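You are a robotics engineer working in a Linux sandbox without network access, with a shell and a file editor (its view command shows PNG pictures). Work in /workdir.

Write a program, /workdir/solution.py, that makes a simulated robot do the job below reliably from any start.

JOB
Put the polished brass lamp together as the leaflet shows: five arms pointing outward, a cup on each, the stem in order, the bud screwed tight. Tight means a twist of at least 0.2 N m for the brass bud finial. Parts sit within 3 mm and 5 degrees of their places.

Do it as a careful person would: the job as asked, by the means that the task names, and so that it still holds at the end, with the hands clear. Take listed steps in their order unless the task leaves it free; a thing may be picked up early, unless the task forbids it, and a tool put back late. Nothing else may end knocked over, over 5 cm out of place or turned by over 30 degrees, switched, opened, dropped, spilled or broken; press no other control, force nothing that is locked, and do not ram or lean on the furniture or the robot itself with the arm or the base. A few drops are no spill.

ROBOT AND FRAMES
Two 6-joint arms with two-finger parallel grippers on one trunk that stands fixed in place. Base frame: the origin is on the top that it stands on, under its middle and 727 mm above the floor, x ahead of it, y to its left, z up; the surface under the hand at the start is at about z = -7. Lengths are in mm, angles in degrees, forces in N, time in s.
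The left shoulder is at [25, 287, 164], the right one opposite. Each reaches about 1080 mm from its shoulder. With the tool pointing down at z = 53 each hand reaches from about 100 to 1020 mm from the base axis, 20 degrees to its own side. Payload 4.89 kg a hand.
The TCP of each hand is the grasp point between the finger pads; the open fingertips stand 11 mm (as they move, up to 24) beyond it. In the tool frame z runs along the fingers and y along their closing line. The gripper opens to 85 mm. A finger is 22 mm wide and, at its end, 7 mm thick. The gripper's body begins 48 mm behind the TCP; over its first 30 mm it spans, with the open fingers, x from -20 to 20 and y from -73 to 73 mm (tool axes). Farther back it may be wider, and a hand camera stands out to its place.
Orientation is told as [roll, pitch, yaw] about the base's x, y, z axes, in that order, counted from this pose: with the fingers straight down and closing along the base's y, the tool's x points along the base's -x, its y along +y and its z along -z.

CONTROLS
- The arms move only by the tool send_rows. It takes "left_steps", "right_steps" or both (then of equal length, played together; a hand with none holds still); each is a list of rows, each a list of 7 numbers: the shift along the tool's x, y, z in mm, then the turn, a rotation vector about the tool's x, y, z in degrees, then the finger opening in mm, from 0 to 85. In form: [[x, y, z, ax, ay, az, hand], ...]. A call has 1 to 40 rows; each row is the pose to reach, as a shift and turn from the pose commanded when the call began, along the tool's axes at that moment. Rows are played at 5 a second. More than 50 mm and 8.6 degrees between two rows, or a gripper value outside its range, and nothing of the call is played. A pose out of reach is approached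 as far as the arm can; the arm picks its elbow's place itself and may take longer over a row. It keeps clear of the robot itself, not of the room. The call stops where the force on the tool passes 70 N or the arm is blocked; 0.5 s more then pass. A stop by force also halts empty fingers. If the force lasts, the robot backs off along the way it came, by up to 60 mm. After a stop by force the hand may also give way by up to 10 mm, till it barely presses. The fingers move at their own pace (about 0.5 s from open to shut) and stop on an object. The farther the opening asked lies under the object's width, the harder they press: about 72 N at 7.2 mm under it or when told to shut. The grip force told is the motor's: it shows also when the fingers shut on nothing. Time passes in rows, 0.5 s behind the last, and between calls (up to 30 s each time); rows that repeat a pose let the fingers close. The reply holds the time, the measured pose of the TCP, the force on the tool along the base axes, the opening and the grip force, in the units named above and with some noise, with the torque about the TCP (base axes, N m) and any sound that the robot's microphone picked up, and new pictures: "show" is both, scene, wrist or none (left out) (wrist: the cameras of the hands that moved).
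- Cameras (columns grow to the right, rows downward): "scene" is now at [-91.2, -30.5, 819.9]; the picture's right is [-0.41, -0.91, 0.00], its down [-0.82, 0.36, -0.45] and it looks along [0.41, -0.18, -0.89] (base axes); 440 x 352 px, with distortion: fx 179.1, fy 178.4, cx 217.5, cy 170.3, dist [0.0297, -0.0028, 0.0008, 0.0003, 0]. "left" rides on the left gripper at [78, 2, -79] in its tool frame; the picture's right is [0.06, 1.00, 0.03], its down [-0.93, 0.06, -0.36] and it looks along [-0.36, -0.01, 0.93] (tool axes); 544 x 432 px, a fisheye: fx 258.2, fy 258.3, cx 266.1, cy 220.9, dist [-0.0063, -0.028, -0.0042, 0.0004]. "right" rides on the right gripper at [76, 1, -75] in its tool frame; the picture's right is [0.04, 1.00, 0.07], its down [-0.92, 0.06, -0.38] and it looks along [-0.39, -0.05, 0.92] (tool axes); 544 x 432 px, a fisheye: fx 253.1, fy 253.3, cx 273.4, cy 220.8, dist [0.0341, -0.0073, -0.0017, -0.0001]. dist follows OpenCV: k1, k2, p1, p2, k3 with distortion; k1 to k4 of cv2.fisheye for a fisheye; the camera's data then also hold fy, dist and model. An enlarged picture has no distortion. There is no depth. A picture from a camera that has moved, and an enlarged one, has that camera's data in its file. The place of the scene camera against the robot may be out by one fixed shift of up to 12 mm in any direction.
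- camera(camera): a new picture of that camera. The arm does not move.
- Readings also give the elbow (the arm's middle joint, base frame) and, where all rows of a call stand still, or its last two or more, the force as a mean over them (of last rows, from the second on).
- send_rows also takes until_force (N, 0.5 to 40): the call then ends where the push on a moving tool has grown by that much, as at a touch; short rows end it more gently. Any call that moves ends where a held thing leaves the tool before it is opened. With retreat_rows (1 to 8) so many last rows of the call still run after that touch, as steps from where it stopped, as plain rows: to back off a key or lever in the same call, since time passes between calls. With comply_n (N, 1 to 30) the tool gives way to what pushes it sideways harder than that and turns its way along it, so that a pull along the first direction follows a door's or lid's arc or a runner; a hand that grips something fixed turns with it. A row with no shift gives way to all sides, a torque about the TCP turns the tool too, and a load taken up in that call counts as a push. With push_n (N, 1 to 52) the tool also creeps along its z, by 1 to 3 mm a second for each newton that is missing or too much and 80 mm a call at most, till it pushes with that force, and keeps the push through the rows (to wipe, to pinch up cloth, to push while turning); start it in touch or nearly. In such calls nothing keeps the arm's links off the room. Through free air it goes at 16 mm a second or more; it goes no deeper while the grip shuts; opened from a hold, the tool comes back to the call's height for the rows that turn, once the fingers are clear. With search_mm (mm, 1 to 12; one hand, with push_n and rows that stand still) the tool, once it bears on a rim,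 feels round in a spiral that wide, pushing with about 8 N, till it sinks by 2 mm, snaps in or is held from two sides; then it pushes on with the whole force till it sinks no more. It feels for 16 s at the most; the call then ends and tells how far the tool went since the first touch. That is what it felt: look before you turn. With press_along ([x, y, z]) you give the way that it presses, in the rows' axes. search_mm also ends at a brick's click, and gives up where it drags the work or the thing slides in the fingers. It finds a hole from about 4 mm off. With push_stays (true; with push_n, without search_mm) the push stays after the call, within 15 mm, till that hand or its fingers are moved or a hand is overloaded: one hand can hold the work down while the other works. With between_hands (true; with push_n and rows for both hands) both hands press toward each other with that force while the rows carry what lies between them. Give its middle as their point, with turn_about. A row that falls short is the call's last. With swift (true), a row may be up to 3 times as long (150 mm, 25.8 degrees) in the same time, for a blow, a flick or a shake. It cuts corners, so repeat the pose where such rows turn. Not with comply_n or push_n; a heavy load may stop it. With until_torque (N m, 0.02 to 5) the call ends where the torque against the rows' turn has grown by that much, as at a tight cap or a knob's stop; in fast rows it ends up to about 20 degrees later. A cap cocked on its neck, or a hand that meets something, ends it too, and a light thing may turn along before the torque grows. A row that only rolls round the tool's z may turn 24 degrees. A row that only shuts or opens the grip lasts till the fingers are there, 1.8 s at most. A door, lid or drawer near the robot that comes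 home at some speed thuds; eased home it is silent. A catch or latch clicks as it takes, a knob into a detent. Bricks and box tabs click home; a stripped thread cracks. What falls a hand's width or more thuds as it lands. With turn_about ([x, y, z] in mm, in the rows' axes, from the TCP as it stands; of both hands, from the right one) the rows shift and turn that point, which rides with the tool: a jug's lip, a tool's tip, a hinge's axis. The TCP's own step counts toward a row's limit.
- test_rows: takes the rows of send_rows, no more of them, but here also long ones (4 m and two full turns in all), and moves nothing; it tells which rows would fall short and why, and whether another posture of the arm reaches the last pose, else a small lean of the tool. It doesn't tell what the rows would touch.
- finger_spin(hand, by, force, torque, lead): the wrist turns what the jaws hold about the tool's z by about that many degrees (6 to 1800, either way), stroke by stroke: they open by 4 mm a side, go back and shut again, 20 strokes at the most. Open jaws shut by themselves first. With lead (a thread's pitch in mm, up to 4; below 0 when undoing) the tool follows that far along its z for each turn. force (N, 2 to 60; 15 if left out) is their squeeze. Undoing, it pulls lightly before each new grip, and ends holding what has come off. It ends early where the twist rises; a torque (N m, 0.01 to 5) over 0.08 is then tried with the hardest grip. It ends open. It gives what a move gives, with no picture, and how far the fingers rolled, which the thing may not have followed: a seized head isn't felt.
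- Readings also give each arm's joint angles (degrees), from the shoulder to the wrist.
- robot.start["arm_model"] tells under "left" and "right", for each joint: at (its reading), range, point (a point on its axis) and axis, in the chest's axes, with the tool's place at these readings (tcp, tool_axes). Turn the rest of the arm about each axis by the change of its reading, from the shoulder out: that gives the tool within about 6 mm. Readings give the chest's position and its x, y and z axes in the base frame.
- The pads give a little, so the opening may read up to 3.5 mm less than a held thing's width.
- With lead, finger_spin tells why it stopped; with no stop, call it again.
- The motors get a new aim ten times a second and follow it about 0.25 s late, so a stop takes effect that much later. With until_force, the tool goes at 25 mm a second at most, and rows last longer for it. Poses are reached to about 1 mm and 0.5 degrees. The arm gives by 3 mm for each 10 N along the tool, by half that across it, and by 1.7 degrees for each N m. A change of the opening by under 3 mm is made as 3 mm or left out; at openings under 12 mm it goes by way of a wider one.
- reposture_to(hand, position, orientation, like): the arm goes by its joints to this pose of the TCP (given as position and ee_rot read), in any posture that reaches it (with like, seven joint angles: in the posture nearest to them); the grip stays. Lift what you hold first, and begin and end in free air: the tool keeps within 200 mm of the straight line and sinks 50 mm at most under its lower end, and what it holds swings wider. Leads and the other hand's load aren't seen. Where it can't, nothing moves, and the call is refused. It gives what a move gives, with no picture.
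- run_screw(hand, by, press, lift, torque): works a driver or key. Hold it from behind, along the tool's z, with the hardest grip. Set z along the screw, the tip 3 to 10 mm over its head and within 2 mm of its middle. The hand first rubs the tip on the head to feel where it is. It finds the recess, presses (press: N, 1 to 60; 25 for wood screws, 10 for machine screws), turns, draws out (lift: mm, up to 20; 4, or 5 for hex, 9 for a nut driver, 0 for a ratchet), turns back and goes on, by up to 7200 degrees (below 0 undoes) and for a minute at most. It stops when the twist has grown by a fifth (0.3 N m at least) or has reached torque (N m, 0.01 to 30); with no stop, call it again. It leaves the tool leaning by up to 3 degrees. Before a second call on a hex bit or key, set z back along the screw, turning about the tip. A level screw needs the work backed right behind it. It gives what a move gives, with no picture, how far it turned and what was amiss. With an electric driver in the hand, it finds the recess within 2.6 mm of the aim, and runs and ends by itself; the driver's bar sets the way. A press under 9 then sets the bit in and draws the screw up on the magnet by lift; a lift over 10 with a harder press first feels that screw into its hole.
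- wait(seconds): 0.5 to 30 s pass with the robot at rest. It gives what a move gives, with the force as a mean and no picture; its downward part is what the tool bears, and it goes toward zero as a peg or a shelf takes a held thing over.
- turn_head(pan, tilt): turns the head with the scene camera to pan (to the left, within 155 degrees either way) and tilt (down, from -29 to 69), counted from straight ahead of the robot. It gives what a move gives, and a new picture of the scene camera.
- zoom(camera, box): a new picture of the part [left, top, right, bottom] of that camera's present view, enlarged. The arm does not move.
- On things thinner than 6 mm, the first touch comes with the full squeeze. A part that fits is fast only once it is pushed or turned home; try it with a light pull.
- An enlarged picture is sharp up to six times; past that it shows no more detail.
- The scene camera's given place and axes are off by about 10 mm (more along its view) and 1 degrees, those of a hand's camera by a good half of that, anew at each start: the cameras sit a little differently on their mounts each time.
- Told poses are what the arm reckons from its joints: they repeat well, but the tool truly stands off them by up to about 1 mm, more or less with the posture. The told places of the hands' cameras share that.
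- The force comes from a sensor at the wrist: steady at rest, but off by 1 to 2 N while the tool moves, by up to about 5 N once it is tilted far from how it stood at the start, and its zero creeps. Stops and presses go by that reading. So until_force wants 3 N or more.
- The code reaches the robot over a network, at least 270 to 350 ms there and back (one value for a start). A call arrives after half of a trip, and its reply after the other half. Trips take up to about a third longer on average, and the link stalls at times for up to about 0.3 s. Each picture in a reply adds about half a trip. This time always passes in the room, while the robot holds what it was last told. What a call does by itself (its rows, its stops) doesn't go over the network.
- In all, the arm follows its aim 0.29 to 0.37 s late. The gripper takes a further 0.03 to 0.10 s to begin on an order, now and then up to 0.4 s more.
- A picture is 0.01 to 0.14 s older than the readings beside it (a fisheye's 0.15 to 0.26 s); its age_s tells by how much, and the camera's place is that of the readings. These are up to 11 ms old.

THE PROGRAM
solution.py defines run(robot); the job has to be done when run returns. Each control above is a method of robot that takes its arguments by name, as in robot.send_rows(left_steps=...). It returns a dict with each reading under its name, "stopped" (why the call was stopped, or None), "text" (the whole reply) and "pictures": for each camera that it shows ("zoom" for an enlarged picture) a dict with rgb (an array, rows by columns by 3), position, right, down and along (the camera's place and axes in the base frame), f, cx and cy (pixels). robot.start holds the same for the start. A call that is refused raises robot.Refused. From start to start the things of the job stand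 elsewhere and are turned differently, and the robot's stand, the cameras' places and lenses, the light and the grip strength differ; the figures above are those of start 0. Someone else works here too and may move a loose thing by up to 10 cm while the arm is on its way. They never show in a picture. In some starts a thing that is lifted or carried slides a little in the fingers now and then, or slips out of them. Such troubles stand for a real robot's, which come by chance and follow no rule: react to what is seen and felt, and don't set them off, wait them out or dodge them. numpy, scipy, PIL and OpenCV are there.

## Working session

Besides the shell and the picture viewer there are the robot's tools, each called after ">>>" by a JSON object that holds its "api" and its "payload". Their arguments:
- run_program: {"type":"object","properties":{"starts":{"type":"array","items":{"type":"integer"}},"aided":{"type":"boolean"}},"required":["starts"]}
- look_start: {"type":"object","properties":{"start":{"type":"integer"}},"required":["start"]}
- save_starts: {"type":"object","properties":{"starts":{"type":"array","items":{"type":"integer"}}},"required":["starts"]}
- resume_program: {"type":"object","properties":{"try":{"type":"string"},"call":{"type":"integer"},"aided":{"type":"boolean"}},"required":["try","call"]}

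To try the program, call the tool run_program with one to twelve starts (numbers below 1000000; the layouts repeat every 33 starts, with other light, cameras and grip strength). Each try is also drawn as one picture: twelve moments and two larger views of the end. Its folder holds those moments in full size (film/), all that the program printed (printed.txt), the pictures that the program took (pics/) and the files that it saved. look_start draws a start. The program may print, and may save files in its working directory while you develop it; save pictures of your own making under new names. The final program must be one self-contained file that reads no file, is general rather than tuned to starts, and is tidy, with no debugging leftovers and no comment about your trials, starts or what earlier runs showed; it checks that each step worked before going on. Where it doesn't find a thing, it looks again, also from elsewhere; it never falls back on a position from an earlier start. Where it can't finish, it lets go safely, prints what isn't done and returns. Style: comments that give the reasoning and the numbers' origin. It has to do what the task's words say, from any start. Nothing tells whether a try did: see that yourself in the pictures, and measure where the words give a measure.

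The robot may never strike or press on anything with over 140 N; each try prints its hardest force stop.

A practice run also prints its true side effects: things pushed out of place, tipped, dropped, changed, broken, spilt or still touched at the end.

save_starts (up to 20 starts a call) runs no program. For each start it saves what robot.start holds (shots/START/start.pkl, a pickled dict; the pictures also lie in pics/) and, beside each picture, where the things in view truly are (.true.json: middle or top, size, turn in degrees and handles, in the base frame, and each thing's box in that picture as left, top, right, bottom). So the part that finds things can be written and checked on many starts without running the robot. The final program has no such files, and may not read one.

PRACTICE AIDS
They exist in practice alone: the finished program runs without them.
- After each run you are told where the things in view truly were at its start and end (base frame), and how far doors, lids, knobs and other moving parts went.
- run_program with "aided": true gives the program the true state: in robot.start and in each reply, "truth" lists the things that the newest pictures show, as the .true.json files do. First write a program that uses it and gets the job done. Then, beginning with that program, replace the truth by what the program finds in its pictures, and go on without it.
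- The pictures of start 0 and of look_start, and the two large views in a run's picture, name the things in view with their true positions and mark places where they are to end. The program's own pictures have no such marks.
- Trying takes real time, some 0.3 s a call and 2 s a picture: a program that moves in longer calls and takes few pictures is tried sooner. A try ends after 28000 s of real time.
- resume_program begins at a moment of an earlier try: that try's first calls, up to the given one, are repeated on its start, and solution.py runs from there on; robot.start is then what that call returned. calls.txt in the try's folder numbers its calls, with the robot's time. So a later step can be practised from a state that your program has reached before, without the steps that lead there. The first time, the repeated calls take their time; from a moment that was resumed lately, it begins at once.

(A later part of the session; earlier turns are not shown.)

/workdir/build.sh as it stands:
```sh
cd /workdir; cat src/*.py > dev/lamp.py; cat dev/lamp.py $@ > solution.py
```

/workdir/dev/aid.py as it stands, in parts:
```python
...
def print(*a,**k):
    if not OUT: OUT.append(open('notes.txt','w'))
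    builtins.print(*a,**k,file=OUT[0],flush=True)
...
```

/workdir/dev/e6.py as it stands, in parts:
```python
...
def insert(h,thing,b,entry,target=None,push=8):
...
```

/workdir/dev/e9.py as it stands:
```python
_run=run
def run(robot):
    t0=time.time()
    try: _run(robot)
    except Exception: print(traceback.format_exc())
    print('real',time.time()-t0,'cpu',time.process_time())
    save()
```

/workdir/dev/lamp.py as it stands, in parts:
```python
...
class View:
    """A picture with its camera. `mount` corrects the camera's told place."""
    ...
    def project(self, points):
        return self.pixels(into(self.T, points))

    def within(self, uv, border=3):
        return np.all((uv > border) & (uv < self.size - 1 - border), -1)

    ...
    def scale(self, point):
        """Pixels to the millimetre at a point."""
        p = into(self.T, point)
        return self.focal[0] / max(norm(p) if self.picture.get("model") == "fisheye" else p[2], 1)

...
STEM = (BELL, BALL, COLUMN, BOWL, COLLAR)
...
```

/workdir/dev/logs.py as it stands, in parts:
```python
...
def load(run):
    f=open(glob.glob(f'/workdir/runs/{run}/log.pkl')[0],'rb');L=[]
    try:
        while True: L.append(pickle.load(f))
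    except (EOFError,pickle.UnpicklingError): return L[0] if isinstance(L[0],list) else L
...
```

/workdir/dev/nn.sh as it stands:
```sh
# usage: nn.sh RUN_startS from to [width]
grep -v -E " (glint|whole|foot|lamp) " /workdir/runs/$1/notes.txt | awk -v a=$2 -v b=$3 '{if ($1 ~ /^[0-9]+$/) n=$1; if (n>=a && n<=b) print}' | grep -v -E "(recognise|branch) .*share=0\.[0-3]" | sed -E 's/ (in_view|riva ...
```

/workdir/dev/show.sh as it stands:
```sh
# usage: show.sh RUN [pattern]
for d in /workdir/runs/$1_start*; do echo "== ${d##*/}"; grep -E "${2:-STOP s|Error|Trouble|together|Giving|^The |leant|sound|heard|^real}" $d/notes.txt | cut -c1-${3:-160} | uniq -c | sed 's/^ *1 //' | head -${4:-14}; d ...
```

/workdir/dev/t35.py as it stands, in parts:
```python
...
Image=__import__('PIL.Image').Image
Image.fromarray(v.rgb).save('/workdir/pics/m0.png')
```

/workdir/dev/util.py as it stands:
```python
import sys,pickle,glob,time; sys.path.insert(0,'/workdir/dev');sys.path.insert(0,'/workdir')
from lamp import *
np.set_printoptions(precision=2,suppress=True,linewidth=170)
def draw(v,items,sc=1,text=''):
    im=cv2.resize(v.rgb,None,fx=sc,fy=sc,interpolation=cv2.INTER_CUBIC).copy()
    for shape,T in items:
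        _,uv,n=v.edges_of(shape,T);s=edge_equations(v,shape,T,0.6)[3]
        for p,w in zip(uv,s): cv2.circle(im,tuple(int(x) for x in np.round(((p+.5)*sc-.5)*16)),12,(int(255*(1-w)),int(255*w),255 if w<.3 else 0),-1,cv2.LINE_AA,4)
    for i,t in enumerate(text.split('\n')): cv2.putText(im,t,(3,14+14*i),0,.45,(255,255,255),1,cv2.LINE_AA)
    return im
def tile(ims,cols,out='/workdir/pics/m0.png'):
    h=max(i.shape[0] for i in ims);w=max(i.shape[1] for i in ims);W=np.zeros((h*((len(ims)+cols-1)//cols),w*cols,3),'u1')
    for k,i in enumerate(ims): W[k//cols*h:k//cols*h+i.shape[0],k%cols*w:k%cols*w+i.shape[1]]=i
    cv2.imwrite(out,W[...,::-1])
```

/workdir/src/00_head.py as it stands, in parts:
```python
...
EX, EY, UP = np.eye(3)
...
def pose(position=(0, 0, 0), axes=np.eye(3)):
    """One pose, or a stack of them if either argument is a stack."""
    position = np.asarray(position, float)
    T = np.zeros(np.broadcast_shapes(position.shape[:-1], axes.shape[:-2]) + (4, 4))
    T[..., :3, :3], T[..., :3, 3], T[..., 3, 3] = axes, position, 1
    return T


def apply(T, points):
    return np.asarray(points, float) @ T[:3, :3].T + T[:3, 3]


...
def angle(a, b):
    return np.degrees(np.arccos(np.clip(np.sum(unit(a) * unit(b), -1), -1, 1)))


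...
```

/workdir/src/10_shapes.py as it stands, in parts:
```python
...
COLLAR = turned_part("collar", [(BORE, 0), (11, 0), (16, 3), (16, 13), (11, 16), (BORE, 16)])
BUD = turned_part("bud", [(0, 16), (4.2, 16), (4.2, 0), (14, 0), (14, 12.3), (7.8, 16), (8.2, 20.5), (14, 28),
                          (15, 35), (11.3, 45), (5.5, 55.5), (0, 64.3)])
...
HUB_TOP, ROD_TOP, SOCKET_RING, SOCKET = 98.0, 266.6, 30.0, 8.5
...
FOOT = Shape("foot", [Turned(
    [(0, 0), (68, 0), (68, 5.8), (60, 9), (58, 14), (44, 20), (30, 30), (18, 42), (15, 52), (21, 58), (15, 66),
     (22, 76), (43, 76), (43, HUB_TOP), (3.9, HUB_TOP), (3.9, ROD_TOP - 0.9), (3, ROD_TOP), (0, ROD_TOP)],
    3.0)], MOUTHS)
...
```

```bash
cd /workdir && cp solution.py pics/final_040.py && cp -r src pics/src_040 && grep -n -A14 "finger_spin" runs/040_start363/calls.txt | tail -18; ls runs/040_start363/pics | sed -n '1,6p;200,206p'; ls runs/040_start363/pics | wc -l; cat $(ls runs/040_start363/pics/*.json | sed -n 100p); ls runs/040_start363/film
```

```text
330-330 895.2 s send_rows
331:331 962.0 s finger_spin
332-332 963.6 s send_rows
333:333 1000.8 s finger_spin
334-334 1002.2 s send_rows
335-335 1004.2 s send_rows
336-336 1007.5 s send_rows
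337-337 1010.1 s send_rows
338-338 1010.5 s zoom
339-339 1011.3 s zoom
340-340 1020.3 s send_rows
341-341 1020.6 s zoom
342-342 1022.3 s send_rows
343-343 1027.0 s send_rows
344-344 1028.6 s send_rows
345-345 1030.3 s send_rows
346-346 1035.3 s send_rows
347-347 1039.1 s wait
000_left.json
000_left.png
000_right.json
000_right.png
000_scene.json
000_scene.png
357_zoom.png
364_zoom.json
364_zoom.png
366_zoom.json
366_zoom.png
373_zoom.json
373_zoom.png
266
{"position": [277.0, -210.3, 381.5], "right": [-0.9629, 0.2697, -0.0112], "down": [0.187, 0.6964, 0.6929], "along": [0.1947, 0.6651, -0.721], "f": 807.3, "cx": 296.0, "cy": 710.2, "age_s": 0.21}00_0s.png
01_37s.png
02_72s.png
03_124s.png
04_188s.png
05_273s.png
06_430s.png
07_597s.png
08_783s.png
09_962s.png
10_1135s.png
11_1271s.png
```

```bash
cd /workdir && cat > dev/t41.py <<'E'
# montage of the best picture of the bud after screwing; usage: RUN start:x,y,zmiddle ...
import sys,glob,json;sys.path.insert(0,'dev')
from logs import *
run=sys.argv[1];tiles=[]
for a in sys.argv[2:]:
    s,p=a.split(':');p=np.array(eval(p),float);d=f'runs/{run}_start{s}'
    last=max(int(l.split()[0]) for l in open(d+'/calls.txt') if 'finger_spin' in l)
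    foot=pose(p-FOOT.centre);h=HUB_TOP+sum(x.height for x in STEM);bud=foot@pose(h*UP);col=foot@pose((h-COLLAR.height)*UP)
    C=[]
    for f in glob.glob(d+'/pics/*_zoom.json'):
        if int(f.split('/')[-1][:3])<=last: continue
        pic=json.load(open(f));pic['rgb']=cv2.imread(f[:-4]+'png')[...,::-1].copy();v=View(pic)
        if v.within(v.project(np.vstack([apply(bud,BUD.skin),apply(col,COLLAR.skin)])),-10).all(): C.append((angle(v.eye-bud[:3,3],UP),v.scale(bud[:3,3]),f,v))
    if not C: print(s,'no picture');continue
    an,sc,f,v=max(C,key=lambda c:np.sin(np.radians(c[0]))*min(c[1],3));print(s,len(C),f,round(an),round(sc,1))
    c=v.project(bud[:3,3]+15*UP);r=60*sc
    M=np.array([[150/r,0,150-c[0]*150/r],[0,150/r,150-c[1]*150/r]]);t=cv2.warpAffine(v.rgb[...,::-1].copy(),M,(300,300));cv2.putText(t,s,(4,20),0,.7,(255,255,255),2);tiles.append(t)
while len(tiles)%4: tiles.append(0*tiles[0])
if tiles: cv2.imwrite('pics/m0.png',np.vstack([np.hstack(tiles[i:i+4]) for i in range(0,len(tiles),4)]))
E
python3 dev/t41.py 040 363:312,-113,135 366:314,-148,136 369:431,458,135 370:270,-111,138 372:361,-28,139 375:215,-69,140 378:357,-189,139 381:314,-112,140 384:167,18,141 387:211,-56,140 390:347,-36,138 393:297,-129,134; for d in runs/040_start*; do echo -n "${d##*start}:$(grep -c finger_spin $d/calls.txt) "; done
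```

```text
363 1 runs/040_start363/pics/373_zoom.json 24 3.2
366 1 runs/040_start366/pics/352_zoom.json 24 3.6
369 1 runs/040_start369/pics/394_zoom.json 23 3.2
370 1 runs/040_start370/pics/403_zoom.json 25 2.9
372 1 runs/040_start372/pics/361_zoom.json 24 3.3
375 1 runs/040_start375/pics/366_zoom.json 25 3.0
378 1 runs/040_start378/pics/365_zoom.json 25 2.3
381 1 runs/040_start381/pics/372_zoom.json 25 3.0
384 2 runs/040_start384/pics/382_zoom.json 25 2.6
387 2 runs/040_start387/pics/363_zoom.json 75 1.7
390 2 runs/040_start390/pics/348_zoom.json 70 1.6
393 4 runs/040_start393/pics/367_zoom.json 25 4.2
363:3 366:3 369:3 370:3 372:3 375:3 378:3 381:3 384:3 387:3 390:3 393:3 
```

View /workdir/pics/m0.png

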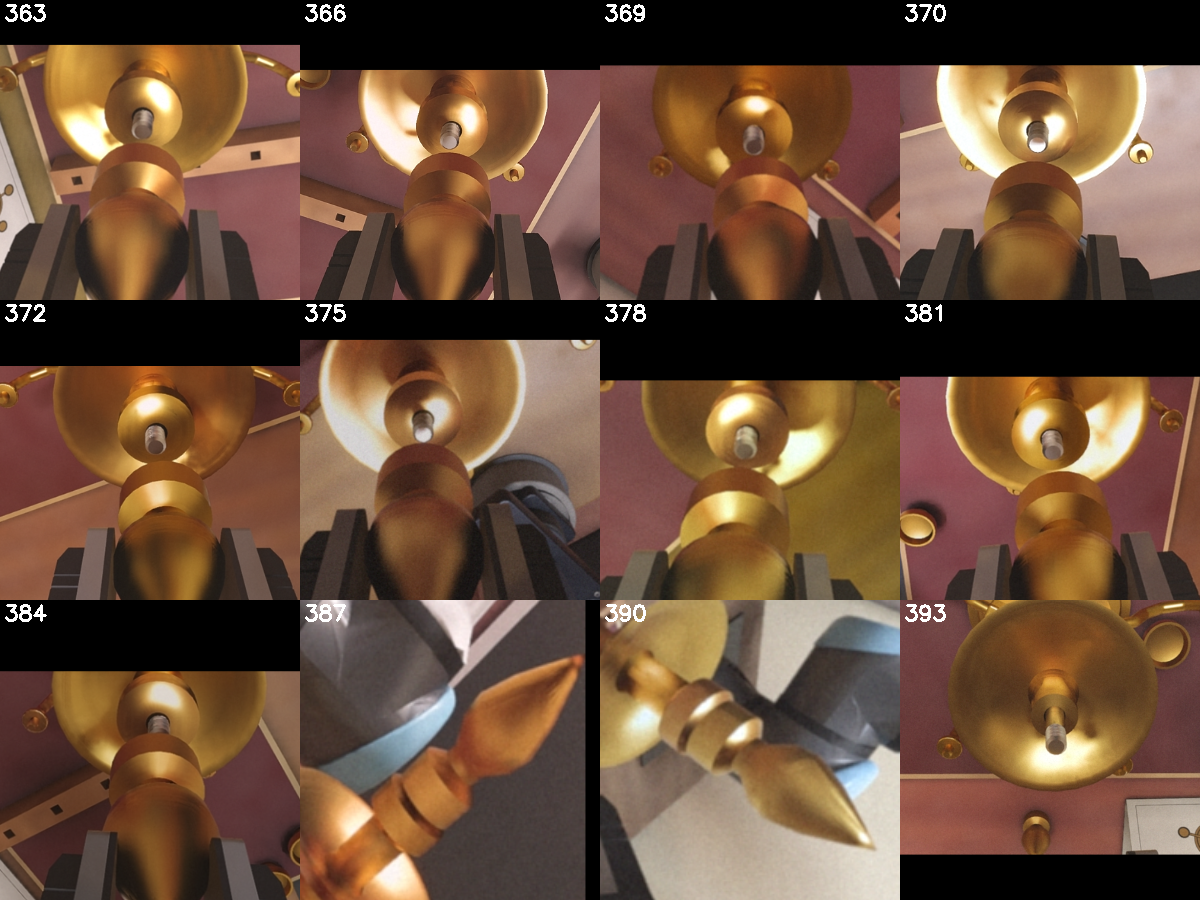

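```bash
cd /workdir && cat > dev/t41.py <<'E'
# montage of the best picture of the bud after screwing; usage: RUN start:x,y,zmiddle ...
import sys,glob,json;sys.path.insert(0,'dev')
from logs import *
run=sys.argv[1];tiles=[]
for a in sys.argv[2:]:
    s,p=a.split(':');p=np.array(eval(p),float);d=f'runs/{run}_start{s}'
    calls=[l.split()[3] for l in open(d+'/calls.txt') if len(l.split())>3]
    last=max(i for i,c in enumerate(calls) if c=='finger_spin');nz=calls[:last].count('zoom')
    foot=pose(p-FOOT.centre);h=HUB_TOP+sum(x.height for x in STEM);bud=foot@pose(h*UP)
    C=[];F=sorted(glob.glob(d+'/pics/*_zoom.json'));assert len(F)==calls.count('zoom'),(len(F),calls.count('zoom'))
    for f in F[nz:]:
        pic=json.load(open(f));pic['rgb']=cv2.imread(f[:-4]+'png')[...,::-1].copy();v=View(pic)
        if v.within(v.project(bud[:3,3]),8): C.append((angle(v.eye-bud[:3,3],UP),v.scale(bud[:3,3]),f,v,v.within(v.project(apply(bud,BUD.skin))).mean()))
    if not C: print(s,'no picture');continue
    an,sc,f,v,sh=max(C,key=lambda c:np.sin(np.radians(c[0]))*min(c[1],3)*c[4]);print(s,len(C),f,round(an),round(sc,1),round(sh,2))
    c=v.project(bud[:3,3]+15*UP);r=60*sc
    M=np.array([[150/r,0,150-c[0]*150/r],[0,150/r,150-c[1]*150/r]]);t=cv2.warpAffine(v.rgb[...,::-1].copy(),M,(300,300));cv2.putText(t,s,(4,20),0,.7,(255,255,255),2);tiles.append(t)
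while len(tiles)%4: tiles.append(0*tiles[0])
if tiles: cv2.imwrite('pics/m0.png',np.vstack([np.hstack(tiles[i:i+4]) for i in range(0,len(tiles),4)]))
E
python3 dev/t41.py 040 363:312,-113,135 366:314,-148,136 369:431,458,135 370:270,-111,138 372:361,-28,139 375:215,-69,140 378:357,-189,139 381:314,-112,140 384:167,18,141 387:211,-56,140 390:347,-36,138 393:297,-129,134
```

```text
363 1 runs/040_start363/pics/390_zoom.json 75 1.5 0.65
366 1 runs/040_start366/pics/372_zoom.json 72 1.7 0.52
369 3 runs/040_start369/pics/418_zoom.json 70 1.6 0.78
370 1 runs/040_start370/pics/420_zoom.json 63 1.5 0.8
372 1 runs/040_start372/pics/398_zoom.json 63 1.6 0.9
375 1 runs/040_start375/pics/384_zoom.json 70 1.5 0.64
378 1 runs/040_start378/pics/384_zoom.json 76 1.5 0.58
381 1 runs/040_start381/pics/392_zoom.json 63 1.6 0.79
384 1 runs/040_start384/pics/400_zoom.json 69 1.5 0.89
387 2 runs/040_start387/pics/363_zoom.json 75 1.7 1.0
390 2 runs/040_start390/pics/348_zoom.json 70 1.6 1.0
393 2 runs/040_start393/pics/416_zoom.json 69 1.5 0.77
```

View /workdir/pics/m0.png

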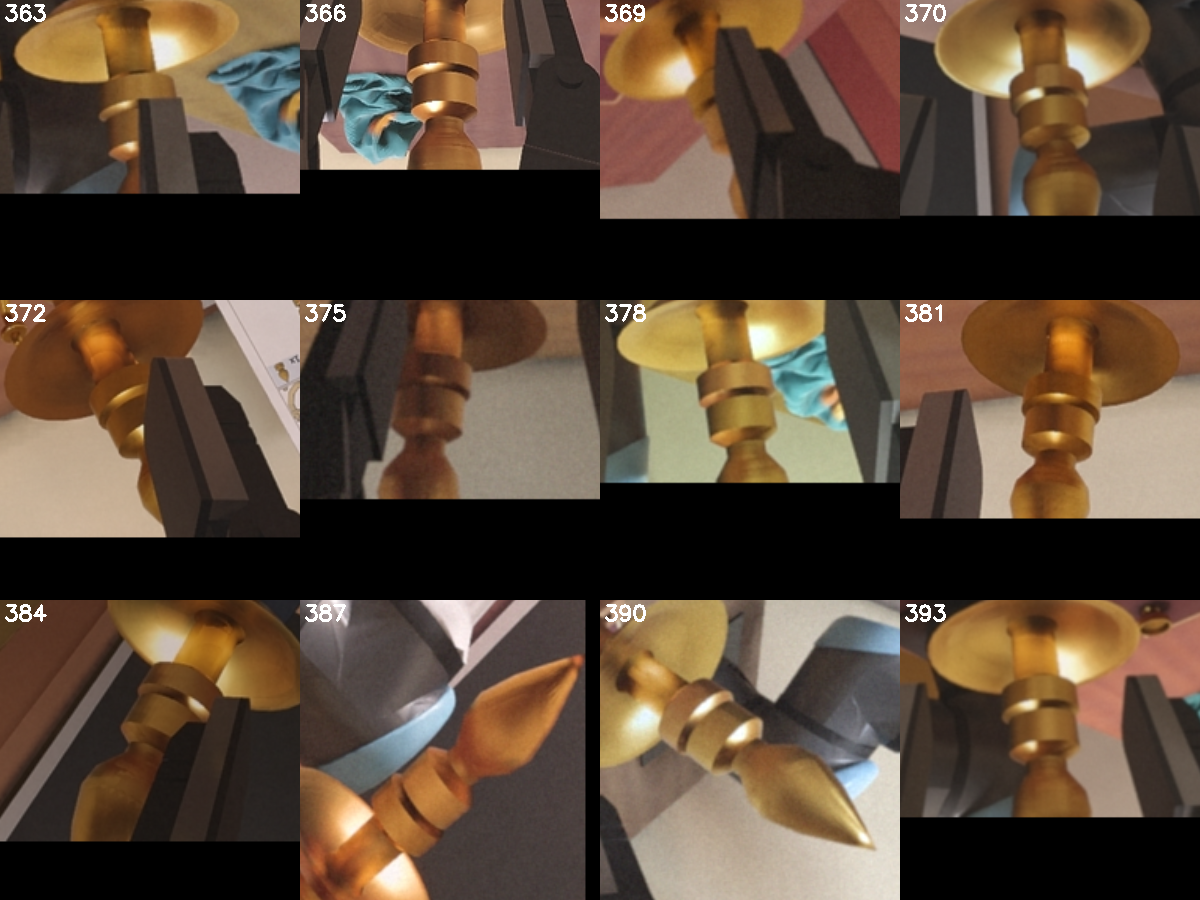

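```bash
cd /workdir && sh build.sh dev/aid.py dev/e9.py && wc -l solution.py
```

```text
2288 solution.py
```

>>> {"api": "run_program", "payload": {"starts": [378,393,372,384]}}

```text
start 378: the program ran to its end; ended at 1182 s after 423 calls; force stops 0; side effects: none; picture: runs/041_start378/film.png
truly, at the start (base frame, mm): branch lamp foot middle [299.0, -200.0, 139.0], turned -106.0 degrees; brass lamp arm middle [211.0, 83.0, 43.0], turned 89.0 degrees; brass lamp arm middle [267.0, 82.0, 43.0], turned 89.0 degrees; brass lamp arm middle [323.0, 80.0, 43.0], turned 89.0 degrees; brass lamp arm middle [379.0, 79.0, 43.0], turned 89.0 degrees; brass lamp arm middle [435.0, 78.0, 43.0], turned 89.0 degrees; small oil cup middle [187.0, 167.0, 19.0], turned -108.0 degrees; small oil cup middle [269.0, 241.0, 19.0], turned -160.0 degrees; small oil cup middle [439.0, 173.0, 19.0], turned 105.0 degrees; small oil cup middle [286.0, -36.0, 19.0], turned 129.0 degrees; small oil cup middle [243.0, -532.0, 19.0], turned -106.0 degrees; brass bell piece middle [441.0, -357.0, 19.0], turned -133.0 degrees; brass ball piece middle [363.0, 216.0, 20.0], turned 119.0 degrees; brass column middle [171.0, -358.0, 32.0], turned 39.0 degrees; large oil bowl middle [307.0, -406.0, 23.0], turned -31.0 degrees; brass collar middle [428.0, -470.0, 14.0], turned -26.0 degrees
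truly, at the end (base frame, mm): branch lamp foot middle [359.0, -187.0, 139.0], turned -104.0 degrees; brass lamp arm middle [355.0, -118.0, 108.0], turned 94.0 degrees; brass lamp arm middle [424.0, -162.0, 108.0], turned 22.0 degrees; brass lamp arm middle [404.0, -241.0, 108.0], turned -50.0 degrees; brass lamp arm middle [322.0, -246.0, 108.0], turned -122.0 degrees; brass lamp arm middle [292.0, -170.0, 108.0], turned 166.0 degrees; small oil cup middle [427.0, -269.0, 134.0], turned -108.0 degrees; small oil cup middle [458.0, -149.0, 134.0], turned 161.0 degrees; small oil cup middle [303.0, -277.0, 134.0], turned 48.0 degrees; small oil cup middle [257.0, -161.0, 134.0], turned 155.0 degrees; small oil cup middle [353.0, -82.0, 134.0], turned -12.0 degrees; brass bell piece middle [359.0, -187.0, 117.0], turned 70.0 degrees; brass ball piece middle [359.0, -187.0, 144.0], turned -108.0 degrees; brass column middle [360.0, -187.0, 184.0], turned 40.0 degrees; large oil bowl middle [359.0, -187.0, 227.0], turned 101.0 degrees; brass collar middle [360.0, -187.0, 252.0], turned 16.0 degrees

start 393: the program ran to its end; ended at 1263 s after 468 calls; force stops 0; side effects: none; picture: runs/041_start393/film.png
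truly, at the start (base frame, mm): branch lamp foot middle [224.0, -141.0, 134.0], turned -163.0 degrees; brass lamp arm middle [182.0, 70.0, 38.0], turned 96.0 degrees; brass lamp arm middle [237.0, 76.0, 38.0], turned 98.0 degrees; brass lamp arm middle [293.0, 82.0, 38.0], turned 96.0 degrees; brass lamp arm middle [349.0, 88.0, 38.0], turned 96.0 degrees; brass lamp arm middle [405.0, 94.0, 38.0], turned 96.0 degrees; small oil cup middle [74.0, 187.0, 5.0], turned -25.0 degrees; small oil cup middle [247.0, -504.0, 14.0], turned -80.0 degrees; small oil cup middle [313.0, -28.0, 14.0], turned 2.0 degrees; small oil cup middle [351.0, 184.0, 14.0], turned 116.0 degrees; small oil cup middle [397.0, -169.0, 14.0], turned 178.0 degrees; brass bell piece middle [270.0, 202.0, 14.0], turned -157.0 degrees; brass ball piece middle [334.0, 245.0, 15.0], turned -162.0 degrees; brass column middle [246.0, -384.0, 27.0], turned 124.0 degrees; large oil bowl middle [391.0, -459.0, 18.0], turned 179.0 degrees; brass collar middle [215.0, -281.0, 9.0], turned 127.0 degrees
truly, at the end (base frame, mm): branch lamp foot middle [295.0, -130.0, 134.0], turned -163.0 degrees; brass lamp arm middle [352.0, -90.0, 102.0], turned 35.0 degrees; brass lamp arm middle [351.0, -172.0, 102.0], turned -37.0 degrees; brass lamp arm middle [273.0, -195.0, 102.0], turned -109.0 degrees; brass lamp arm middle [226.0, -128.0, 102.0], turned 179.0 degrees; brass lamp arm middle [275.0, -63.0, 102.0], turned 107.0 degrees; small oil cup middle [261.0, -229.0, 129.0], turned -78.0 degrees; small oil cup middle [382.0, -70.0, 129.0], turned 6.0 degrees; small oil cup middle [190.0, -128.0, 129.0], turned 60.0 degrees; small oil cup middle [379.0, -194.0, 129.0], turned 139.0 degrees; small oil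 cup middle [265.0, -29.0, 129.0], turned 13.0 degrees; brass bell piece middle [295.0, -130.0, 112.0], turned 173.0 degrees; brass ball piece middle [295.0, -130.0, 139.0], turned -140.0 degrees; brass column middle [296.0, -130.0, 178.0], turned -125.0 degrees; large oil bowl middle [295.0, -129.0, 221.0], turned -118.0 degrees; brass collar middle [296.0, -130.0, 246.0], turned 98.0 degrees

start 372: the program ran to its end; ended at 1200 s after 432 calls; force stops 0; side effects: none; picture: runs/041_start372/film.png
truly, at the start (base frame, mm): branch lamp foot middle [361.0, -29.0, 139.0], turned -80.0 degrees; brass lamp arm middle [256.0, 192.0, 44.0], turned 86.0 degrees; brass lamp arm middle [312.0, 188.0, 44.0], turned 86.0 degrees; brass lamp arm middle [368.0, 183.0, 44.0], turned 86.0 degrees; brass lamp arm middle [424.0, 179.0, 44.0], turned 86.0 degrees; brass lamp arm middle [480.0, 175.0, 44.0], turned 86.0 degrees; small oil cup middle [471.0, -75.0, 19.0], turned -77.0 degrees; small oil cup middle [330.0, 332.0, 19.0], turned -51.0 degrees; small oil cup middle [191.0, -325.0, 19.0], turned -117.0 degrees; small oil cup middle [362.0, 79.0, 19.0], turned -64.0 degrees; small oil cup middle [485.0, 259.0, 19.0], turned -175.0 degrees; brass bell piece middle [238.0, 17.0, 19.0], turned -110.0 degrees; brass ball piece middle [276.0, 354.0, 20.0], turned 62.0 degrees; brass column middle [364.0, -376.0, 32.0], turned -76.0 degrees; large oil bowl middle [462.0, -363.0, 23.0], turned -53.0 degrees; brass collar middle [184.0, 116.0, 5.0], turned 161.0 degrees
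truly, at the end (base frame, mm): branch lamp foot middle [361.0, -28.0, 139.0], turned -80.0 degrees; brass lamp arm middle [329.0, 33.0, 107.0], turned 118.0 degrees; brass lamp arm middle [293.0, -40.0, 108.0], turned -170.0 degrees; brass lamp arm middle [352.0, -97.0, 108.0], turned -98.0 degrees; brass lamp arm middle [424.0, -58.0, 107.0], turned -26.0 degrees; brass lamp arm middle [409.0, 22.0, 108.0], turned 46.0 degrees; small oil cup middle [311.0, 64.0, 134.0], turned -179.0 degrees; small oil cup middle [258.0, -47.0, 134.0], turned -7.0 degrees; small oil cup middle [435.0, 48.0, 134.0], turned -88.0 degrees; small oil cup middle [347.0, -134.0, 134.0], turned -107.0 degrees; large oil bowl middle [361.0, -28.0, 227.0], turned -8.0 degrees; brass collar middle [361.0, -28.0, 252.0], turned 176.0 degrees; brass bud finial middle [361.0, -28.0, 291.0], turned 61.0 degrees

start 384: the program ran to its end; ended at 1212 s after 426 calls; force stops 0; side effects: none; picture: runs/041_start384/film.png
truly, at the start (base frame, mm): branch lamp foot middle [167.0, 18.0, 141.0], turned -41.0 degrees; brass lamp arm middle [160.0, 176.0, 45.0], turned 96.0 degrees; brass lamp arm middle [215.0, 182.0, 45.0], turned 96.0 degrees; brass lamp arm middle [271.0, 188.0, 45.0], turned 96.0 degrees; brass lamp arm middle [327.0, 194.0, 45.0], turned 96.0 degrees; brass lamp arm middle [382.0, 200.0, 45.0], turned 96.0 degrees; small oil cup middle [128.0, 302.0, 21.0], turned -75.0 degrees; small oil cup middle [177.0, 331.0, 21.0], turned -160.0 degrees; small oil cup middle [277.0, 271.0, 21.0], turned -92.0 degrees; small oil cup middle [305.0, 351.0, 21.0], turned 147.0 degrees; small oil cup middle [365.0, -258.0, 21.0], turned -84.0 degrees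; brass bell piece middle [157.0, -284.0, 17.0], turned 159.0 degrees; brass ball piece middle [364.0, 366.0, 22.0], turned 132.0 degrees; brass column middle [453.0, -278.0, 34.0], turned 67.0 degrees; large oil bowl middle [274.0, -317.0, 25.0], turned 18.0 degrees; brass collar middle [199.0, -166.0, 16.0], turned -35.0 degrees
truly, at the end (base frame, mm): branch lamp foot middle [167.0, 18.0, 141.0], turned -41.0 degrees; brass lamp arm middle [202.0, -42.0, 109.0], turned -59.0 degrees; brass lamp arm middle [121.0, -34.0, 109.0], turned -131.0 degrees; brass lamp arm middle [235.0, 33.0, 109.0], turned 13.0 degrees; brass lamp arm middle [103.0, 45.0, 109.0], turned 157.0 degrees; brass lamp arm middle [173.0, 87.0, 109.0], turned 85.0 degrees; small oil cup middle [176.0, 123.0, 136.0], turned 30.0 degrees; small oil cup middle [70.0, 59.0, 136.0], turned -65.0 degrees; small oil cup middle [97.0, -61.0, 136.0], turned 166.0 degrees; small oil cup middle [270.0, 41.0, 136.0], turned -71.0 degrees; small oil cup middle [221.0, -73.0, 136.0], turned -44.0 degrees; brass bell piece middle [167.0, 18.0, 119.0], turned -167.0 degrees; brass ball piece middle [167.0, 18.0, 146.0], turned -95.0 degrees; brass column middle [168.0, 18.0, 186.0], turned 131.0 degrees; large oil bowl middle [167.0, 17.0, 229.0], turned 21.0 degrees; brass collar middle [167.0, 18.0, 254.0], turned -16.0 degrees
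```

```bash
cd /workdir && cp pics/final_040.py solution.py && sh dev/show.sh 041 "Trouble|together|STOP s"; for s in 378 393; do echo == $s; grep -E " (spot|foot|calibrated|bench) |Trouble" runs/041_start$s/notes.txt | cut -c1-150 | head -22; done; for s in 372 384; do echo == $s; grep -B7 -A3 "Trouble" runs/041_start$s/notes.txt | cut -c1-150 | head -40; done
```

```text
== 041_start372
   STOP send_rows stopped in row 11 (right hand): the held thing left the tool; the commanded pose is now the measured one
Trouble: the bud slipped out of the fingers.
The lamp is together.
== 041_start378
Trouble: the views of the foot disagree.
The lamp is together.
== 041_start384
The lamp is together.
== 041_start393
Trouble: the views of the foot disagree.
The lamp is together.
== 378
0 5s spot T=[297.7 -204.3 16.2 t0.0 h0.0] share=0.779
1 13s foot T=[293.5 -194.5 12.2 t0.0 h0.0] share=0.81
2 20s foot T=[294.2 -203.4 14.2 t0.0 h0.0] share=0.831
3 26s foot T=[296.9 -210.2 9.5 t0.0 h0.0] share=0.795
4 31s foot T=[300.8 -204.4 15.8 t0.0 h0.0] share=0.854
5 31s calibrated side=right T=[299.4 -200.5 5.9 t0.0 h20.4] mount=[2.5 0.8 10.4 t0.3 h-0.5] share=0.553
Trouble: the views of the foot disagree.
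6 38s spot T=[300.3 -202.7 16.8 t0.0 h0.0] share=0.794
7 45s foot T=[293.3 -194.4 12.0 t0.0 h0.0] share=0.828
8 50s foot T=[294.1 -203.5 14.0 t0.0 h0.0] share=0.827
9 57s foot T=[296.9 -210.2 9.4 t0.0 h0.0] share=0.791
10 61s foot T=[300.6 -204.4 15.9 t0.0 h0.0] share=0.849
11 61s calibrated side=right T=[299.4 -200.6 5.8 t0.0 h20.4] mount=[2.2 1.1 10.5 t0.2 h-0.4] share=0.603
12 61s bench T=[321.0 80.5 5.8 t0.0 h-1.0]
13 65s foot T=[296.6 -209.3 2.1 t0.0 h20.4] share=0.831
14 68s foot T=[299.9 -208.3 -1.1 t0.0 h20.4] share=0.844
15 78s foot T=[304.9 -209.8 2.2 t0.0 h20.4] share=0.797
16 83s foot T=[309.4 -199.2 -0.3 t0.0 h20.4] share=0.831
17 83s calibrated side=left T=[299.7 -200.0 5.9 t0.0 h20.5] mount=[3.8 0.4 -10.2 t0.2 h0.4] share=0.784
== 393
0 7s spot T=[226.9 -135.9 4.3 t0.0 h0.0] share=0.805
1 14s foot T=[219.9 -138.0 2.3 t0.0 h0.0] share=0.848
2 20s foot T=[221.3 -144.3 3.3 t0.0 h0.0] share=0.83
3 27s foot T=[224.1 -143.5 3.9 t0.0 h0.0] share=0.769
4 31s foot T=[227.8 -139.6 4.7 t0.0 h0.0] share=0.866
5 31s calibrated side=right T=[224.5 -140.7 0.4 t0.0 h-37.0] mount=[-0.9 -0.0 4.3 t0.3 h0.3] share=0.583
Trouble: the views of the foot disagree.
6 39s spot T=[227.4 -136.9 5.5 t0.0 h0.0] share=0.784
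7 46s foot T=[220.1 -137.8 2.2 t0.0 h0.0] share=0.841
8 52s foot T=[221.6 -144.3 3.3 t0.0 h0.0] share=0.846
9 61s foot T=[223.7 -143.6 3.9 t0.0 h0.0] share=0.768
10 66s foot T=[227.7 -139.6 4.7 t0.0 h0.0] share=0.851
11 66s calibrated side=right T=[224.7 -140.7 0.5 t0.0 h-36.8] mount=[-0.3 -0.7 4.2 t0.5 h-0.0] share=0.649
12 66s bench T=[294.1 83.5 0.5 t0.0 h5.5]
13 72s foot T=[227.2 -147.1 -1.3 t0.0 h-36.8] share=0.842
14 75s foot T=[229.0 -145.5 -1.0 t0.0 h-36.8] share=0.85
15 80s foot T=[228.6 -144.5 4.0 t0.0 h-36.8] share=0.803
16 89s foot T=[230.0 -138.4 0.8 t0.0 h-36.8] share=0.854
17 89s calibrated side=left T=[224.3 -141.2 1.1 t0.0 h-36.5] mount=[-2.3 -6.5 -4.7 t0.6 h-0.5] share=0.803
== 372
133 704s peck height=16.1 entry=28.6 offset=[0.00 0.00 0.00] F=[0.60 -0.40 1.80] at=[0.25 -0.56]
134 709s peck height=-0.357 entry=28.6 offset=[0.72 -0.35 -0.00] F=[-0.40 0.40 6.70] at=[0.03 -0.32]
135 716s placed best=collar [362.6 -27.6 244.1 t0.4 h-25.6] moved=[0.33 -0.30 -0.19] share=0.898 n=84
136 716s pick side=right part=bud T=[533.0 -186.9 47.8 t180.0 h-165.0] out=[0.00 0.00 90.00] cost=19.5 pitch=0
137 719s again best=bud [532.9 -185.4 -2.8 t0.0 h0.0] moved=[-0.09 1.50 -0.01] share=0.857 in_view=1
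138 727s gripped gap=30 F=[-1.20 0.30 0.30] off=[-0.18 0.05 -0.38]
   STOP send_rows stopped in row 11 (right hand): the held thing left the tool; the commanded pose is now the measured one
Trouble: the bud slipped out of the fingers.
139 740s whole spot=[533.03 -186.89 14.21]
140 740s glint score=0.115 busy=0.115 yellow=0.957
141 740s recognise place=[526.34 -192.13 11.21] best=bud [536.4 -198.0 -2.8 t0.0 h-0.0] share=0.855 proof=46.5 rival=4.66 in_view=1 propped=False
== 384
```

```bash
cd /workdir && grep -h " calibrated " runs/03[6-9]_*/notes.txt runs/041_*/notes.txt | sed 's/.*share=//' | sort -n | tr '\n' ' '; echo; grep -H " calibrated " runs/0[2-4]*/notes.txt | awk -F'share=' '$2<0.72' | cut -c1-160; sed -n 130,222p src/20_vision.py
```

```text
0.553 0.583 0.599 0.603 0.647 0.649 0.651 0.686 0.727 0.734 0.734 0.736 0.736 0.748 0.753 0.758 0.761 0.764 0.765 0.769 0.777 0.779 0.781 0.784 0.784 0.786 0.787 0.79 0.794 0.796 0.801 0.802 0.803 0.804 0.805 0.808 0.809 0.81 0.811 0.814 0.814 0.815 0.816 0.816 0.817 0.817 0.819 0.82 0.823 0.823 0.823 0.826 0.827 0.827 0.828 0.829 0.832 0.835 0.835 0.836 0.837 0.839 0.839 0.841 0.847 0.849 0.85 0.851 0.851 0.854 0.855 0.856 0.861 0.861 0.864 0.867 0.868 0.868 0.868 0.869 0.875 0.887 
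runs/027_start45/notes.txt:11 54s calibrated side=left T=[215.0 -68.5 6.8 t0.0 h8.7] mount=[3.7 4.6 13.4 t0.7 h0.2] share=0.717
runs/027_start56/notes.txt:11 50s calibrated side=right T=[293.5 83.8 7.3 t0.0 h12.6] mount=[2.7 3.2 9.9 t0.7 h0.0] share=0.693
runs/027_start58/notes.txt:5 36s calibrated side=left T=[337.8 -50.8 7.5 t0.0 h-16.1] mount=[1.1 3.9 3.4 t0.5 h0.5] share=0.676
runs/032_start64/notes.txt:5 35s calibrated side=left T=[316.2 -115.4 2.9 t0.0 h-31.4] mount=[-7.2 -7.2 -9.4 t0.4 h-0.6] share=0.668
runs/032_start64/notes.txt:11 65s calibrated side=right T=[315.8 -115.3 3.4 t0.0 h-31.3] mount=[0.3 -4.9 -8.8 t0.8 h0.2] share=0.697
runs/032_start65/notes.txt:5 23s calibrated side=left T=[343.8 -130.3 8.6 t0.0 h-18.3] mount=[0.4 -0.5 -8.8 t0.1 h-0.6] share=0.651
runs/033_start46/notes.txt:5 32s calibrated side=right T=[287.7 57.8 1.2 t0.0 h-9.2] mount=[4.1 4.2 3.3 t0.3 h0.3] share=0.719
runs/033_start64/notes.txt:5 34s calibrated side=left T=[316.2 -115.3 3.0 t0.0 h-31.4] mount=[-7.1 -7.0 -9.5 t0.4 h-0.6] share=0.683
runs/033_start64/notes.txt:11 63s calibrated side=right T=[315.9 -115.5 3.4 t0.0 h-31.2] mount=[0.2 -5.0 -8.8 t0.8 h0.2] share=0.703
runs/033_start65/notes.txt:5 29s calibrated side=left T=[344.0 -130.0 8.0 t0.0 h-18.8] mount=[1.8 -0.0 -8.2 t0.3 h-0.3] share=0.682
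runs/036_start334/notes.txt:5 29s calibrated side=left T=[220.8 -45.0 0.3 t0.0 h23.0] mount=[-0.6 3.1 -3.5 t0.0 h-0.4] share=0.651
runs/039_start361/notes.txt:11 51s calibrated side=right T=[315.2 -114.4 3.9 t0.0 h-32.0] mount=[-4.2 -0.8 15.2 t0.6 h0.3] share=0.647
runs/039_start362/notes.txt:11 62s calibrated side=right T=[342.4 -131.1 7.2 t0.0 h-18.0] mount=[4.0 2.1 -0.6 t0.5 h0.3] share=0.599
runs/041_start372/notes.txt:11 49s calibrated side=left T=[361.7 -27.8 6.0 t0.0 h-26.4] mount=[-2.0 3.2 -4.4 t0.4 h1.5] share=0.686
runs/041_start378/notes.txt:5 31s calibrated side=right T=[299.4 -200.5 5.9 t0.0 h20.4] mount=[2.5 0.8 10.4 t0.3 h-0.5] share=0.553
runs/041_start378/notes.txt:11 61s calibrated side=right T=[299.4 -200.6 5.8 t0.0 h20.4] mount=[2.2 1.1 10.5 t0.2 h-0.4] share=0.603
runs/041_start393/notes.txt:5 31s calibrated side=right T=[224.5 -140.7 0.4 t0.0 h-37.0] mount=[-0.9 -0.0 4.3 t0.3 h0.3] share=0.583
runs/041_start393/notes.txt:11 66s calibrated side=right T=[224.7 -140.7 0.5 t0.0 h-36.8] mount=[-0.3 -0.7 4.2 t0.5 h-0.0] share=0.649
        strength = np.maximum(norm(gx * nx + gy * ny) - 1.5 * norm(gx * ny - gy * nx), 0)
        a, b, c = strength[:, :-2], strength[:, 1:-1], strength[:, 2:]
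        clarity = b * b / (b * b + 2.5) * ((b >= a) & (b > c))
        best = np.argmax(clarity * b ** 0.3 * np.exp(-(steps[1:-1] / reach) ** 2), 1)
        a, b, c, clarity = (x[np.arange(len(uv)), best] for x in (a, b, c, clarity))
        return steps[best + 1] + np.clip(0.5 * (c - a) / np.maximum(2 * b - a - c, 1e-6), -1, 1), clarity


def nudge(T, step, centre=np.zeros(3)):
    """T shifted by step[:3] and turned by step[3:] about `centre`, all in its own axes."""
    return T @ pose(centre + step[:3], rot(step[3:])) @ pose(-centre)


def edge_equations(view, shape, T, reach):
    """Linear equations that pull a shape's edges onto the picture's, looking `reach` mm either way.

    Gives the slopes for a nudge of the part and for one of the camera, the offsets
    (all in mm at the part), and each edge point's support between 0 and 1.
    """
    local, uv, normals = view.edges_of(shape, T)
    if not len(uv):
        return np.zeros((0, 6)), np.zeros((0, 6)), np.zeros(0), np.zeros(0)
    seen_from = inv(view.T) @ T
    p = apply(seen_from, local)
    slope = np.stack([np.sum((view.pixels(p + 0.01 * e) - uv) * normals, -1) for e in np.eye(3)], -1) / 0.01
    scale = np.median(norm(slope))
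    reach = max(reach * scale, 1.5)
    offset, clarity = view.nearest_edges(uv, normals, reach, np.clip(2 * scale, 4, 10))
    support = clarity * np.maximum(1 - (offset / (1.2 * reach)) ** 2, 0) ** 2
    slope /= scale
    own = slope @ seen_from[:3, :3]
    return (np.c_[own, np.radians(np.cross(local - shape.centre, own))],
            -np.c_[slope, np.radians(np.cross(p, slope))], offset / scale, support)


def solve(slopes, offsets, weights, stiffness, slack=0):
    """Weighted least squares, with springs that hold each unknown to `slack`."""
    return np.linalg.solve(slopes.T @ (slopes * weights[:, None]) + np.diag(stiffness),
                           slopes.T @ (offsets * weights) + stiffness * slack)


def fit(shape, T, views, reaches, doubt, axes=np.eye(3)):
    """Refines a pose. `doubt` is how far it may be out: mm along, degrees about the given axes.

    Gives the pose and the support of each edge point.
    """
    stiffness, gone = 1 / np.maximum(doubt, 1e-4) ** 2, np.zeros(6)
    for reach in reaches:
        slopes, _, offsets, support = map(np.concatenate, zip(*(edge_equations(v, shape, T, reach) for v in views)))
        to_own = np.kron(np.eye(2), T[:3, :3].T @ axes)
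        # Neighbouring edge points err together, so each counts as good to `reach` only.
        step = solve(slopes @ to_own, offsets, support / reach ** 2, stiffness, -gone)
        T, gone = nudge(T, to_own @ step, shape.centre), gone + step
    return T, support


def proof(support):
    """How strongly edge points speak for a fit. Those of a wrong shape find about half the full support."""
    return support.sum() - 0.5 * len(support)


def share(support):
    """The mean support, marked down where only a few points are in view."""
    return support.sum() / (len(support) + 5)


def sweep(view, shape, poses, shifts):
    """Slides a shape's edges over a coarse view. Gives each pose's best (score, shifted pose), the best first."""
    results = []
    for T in poses:
        local, uv, normals = (x[::1 + len(x) // 140] for x in view.edges_of(shape, T))
        if len(uv) < 15:
            continue
        bins = np.round(np.arctan2(normals[:, 1], normals[:, 0]) / np.pi * view.BINS).astype(int) % view.BINS
        rates = view.project(apply(T, local)[:, None] + np.eye(3)) - uv[:, None]   # pixels to the millimetre
        u, v = (np.clip(uv[:, k, None] + 0.5 + rates[..., k] @ shifts.T, 0, view.size[k] - 1).astype(int)
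                for k in (0, 1))
        scores = view.evidence[bins[:, None], v, u].sum(0) / (len(uv) + 10)   # few points prove little
        results.append((scores.max(), pose(shifts[scores.argmax()]) @ T))
    return sorted(results, key=lambda result: -result[0])


def refit(shape, T, view, shifts, doubt):
    """Fits a shape from a pose and from the best of its shifted ones. Gives the better fit."""
    guesses = [T] + [shifted for _, shifted in sweep(view.shrunk(apply(T, shape.centre), 1.2), shape, [T], shifts)]
    return max((fit(shape, guess, [view], FINE, doubt) for guess in guesses), key=lambda f: share(f[1]))


def disc(radius, step):
    """Level shifts up to a radius."""
    along = np.arange(-(radius // step), radius // step + 1) * step
    shifts = grid(along, along).reshape(-1, 3)
    return shifts[norm(shifts) <= radius]
```

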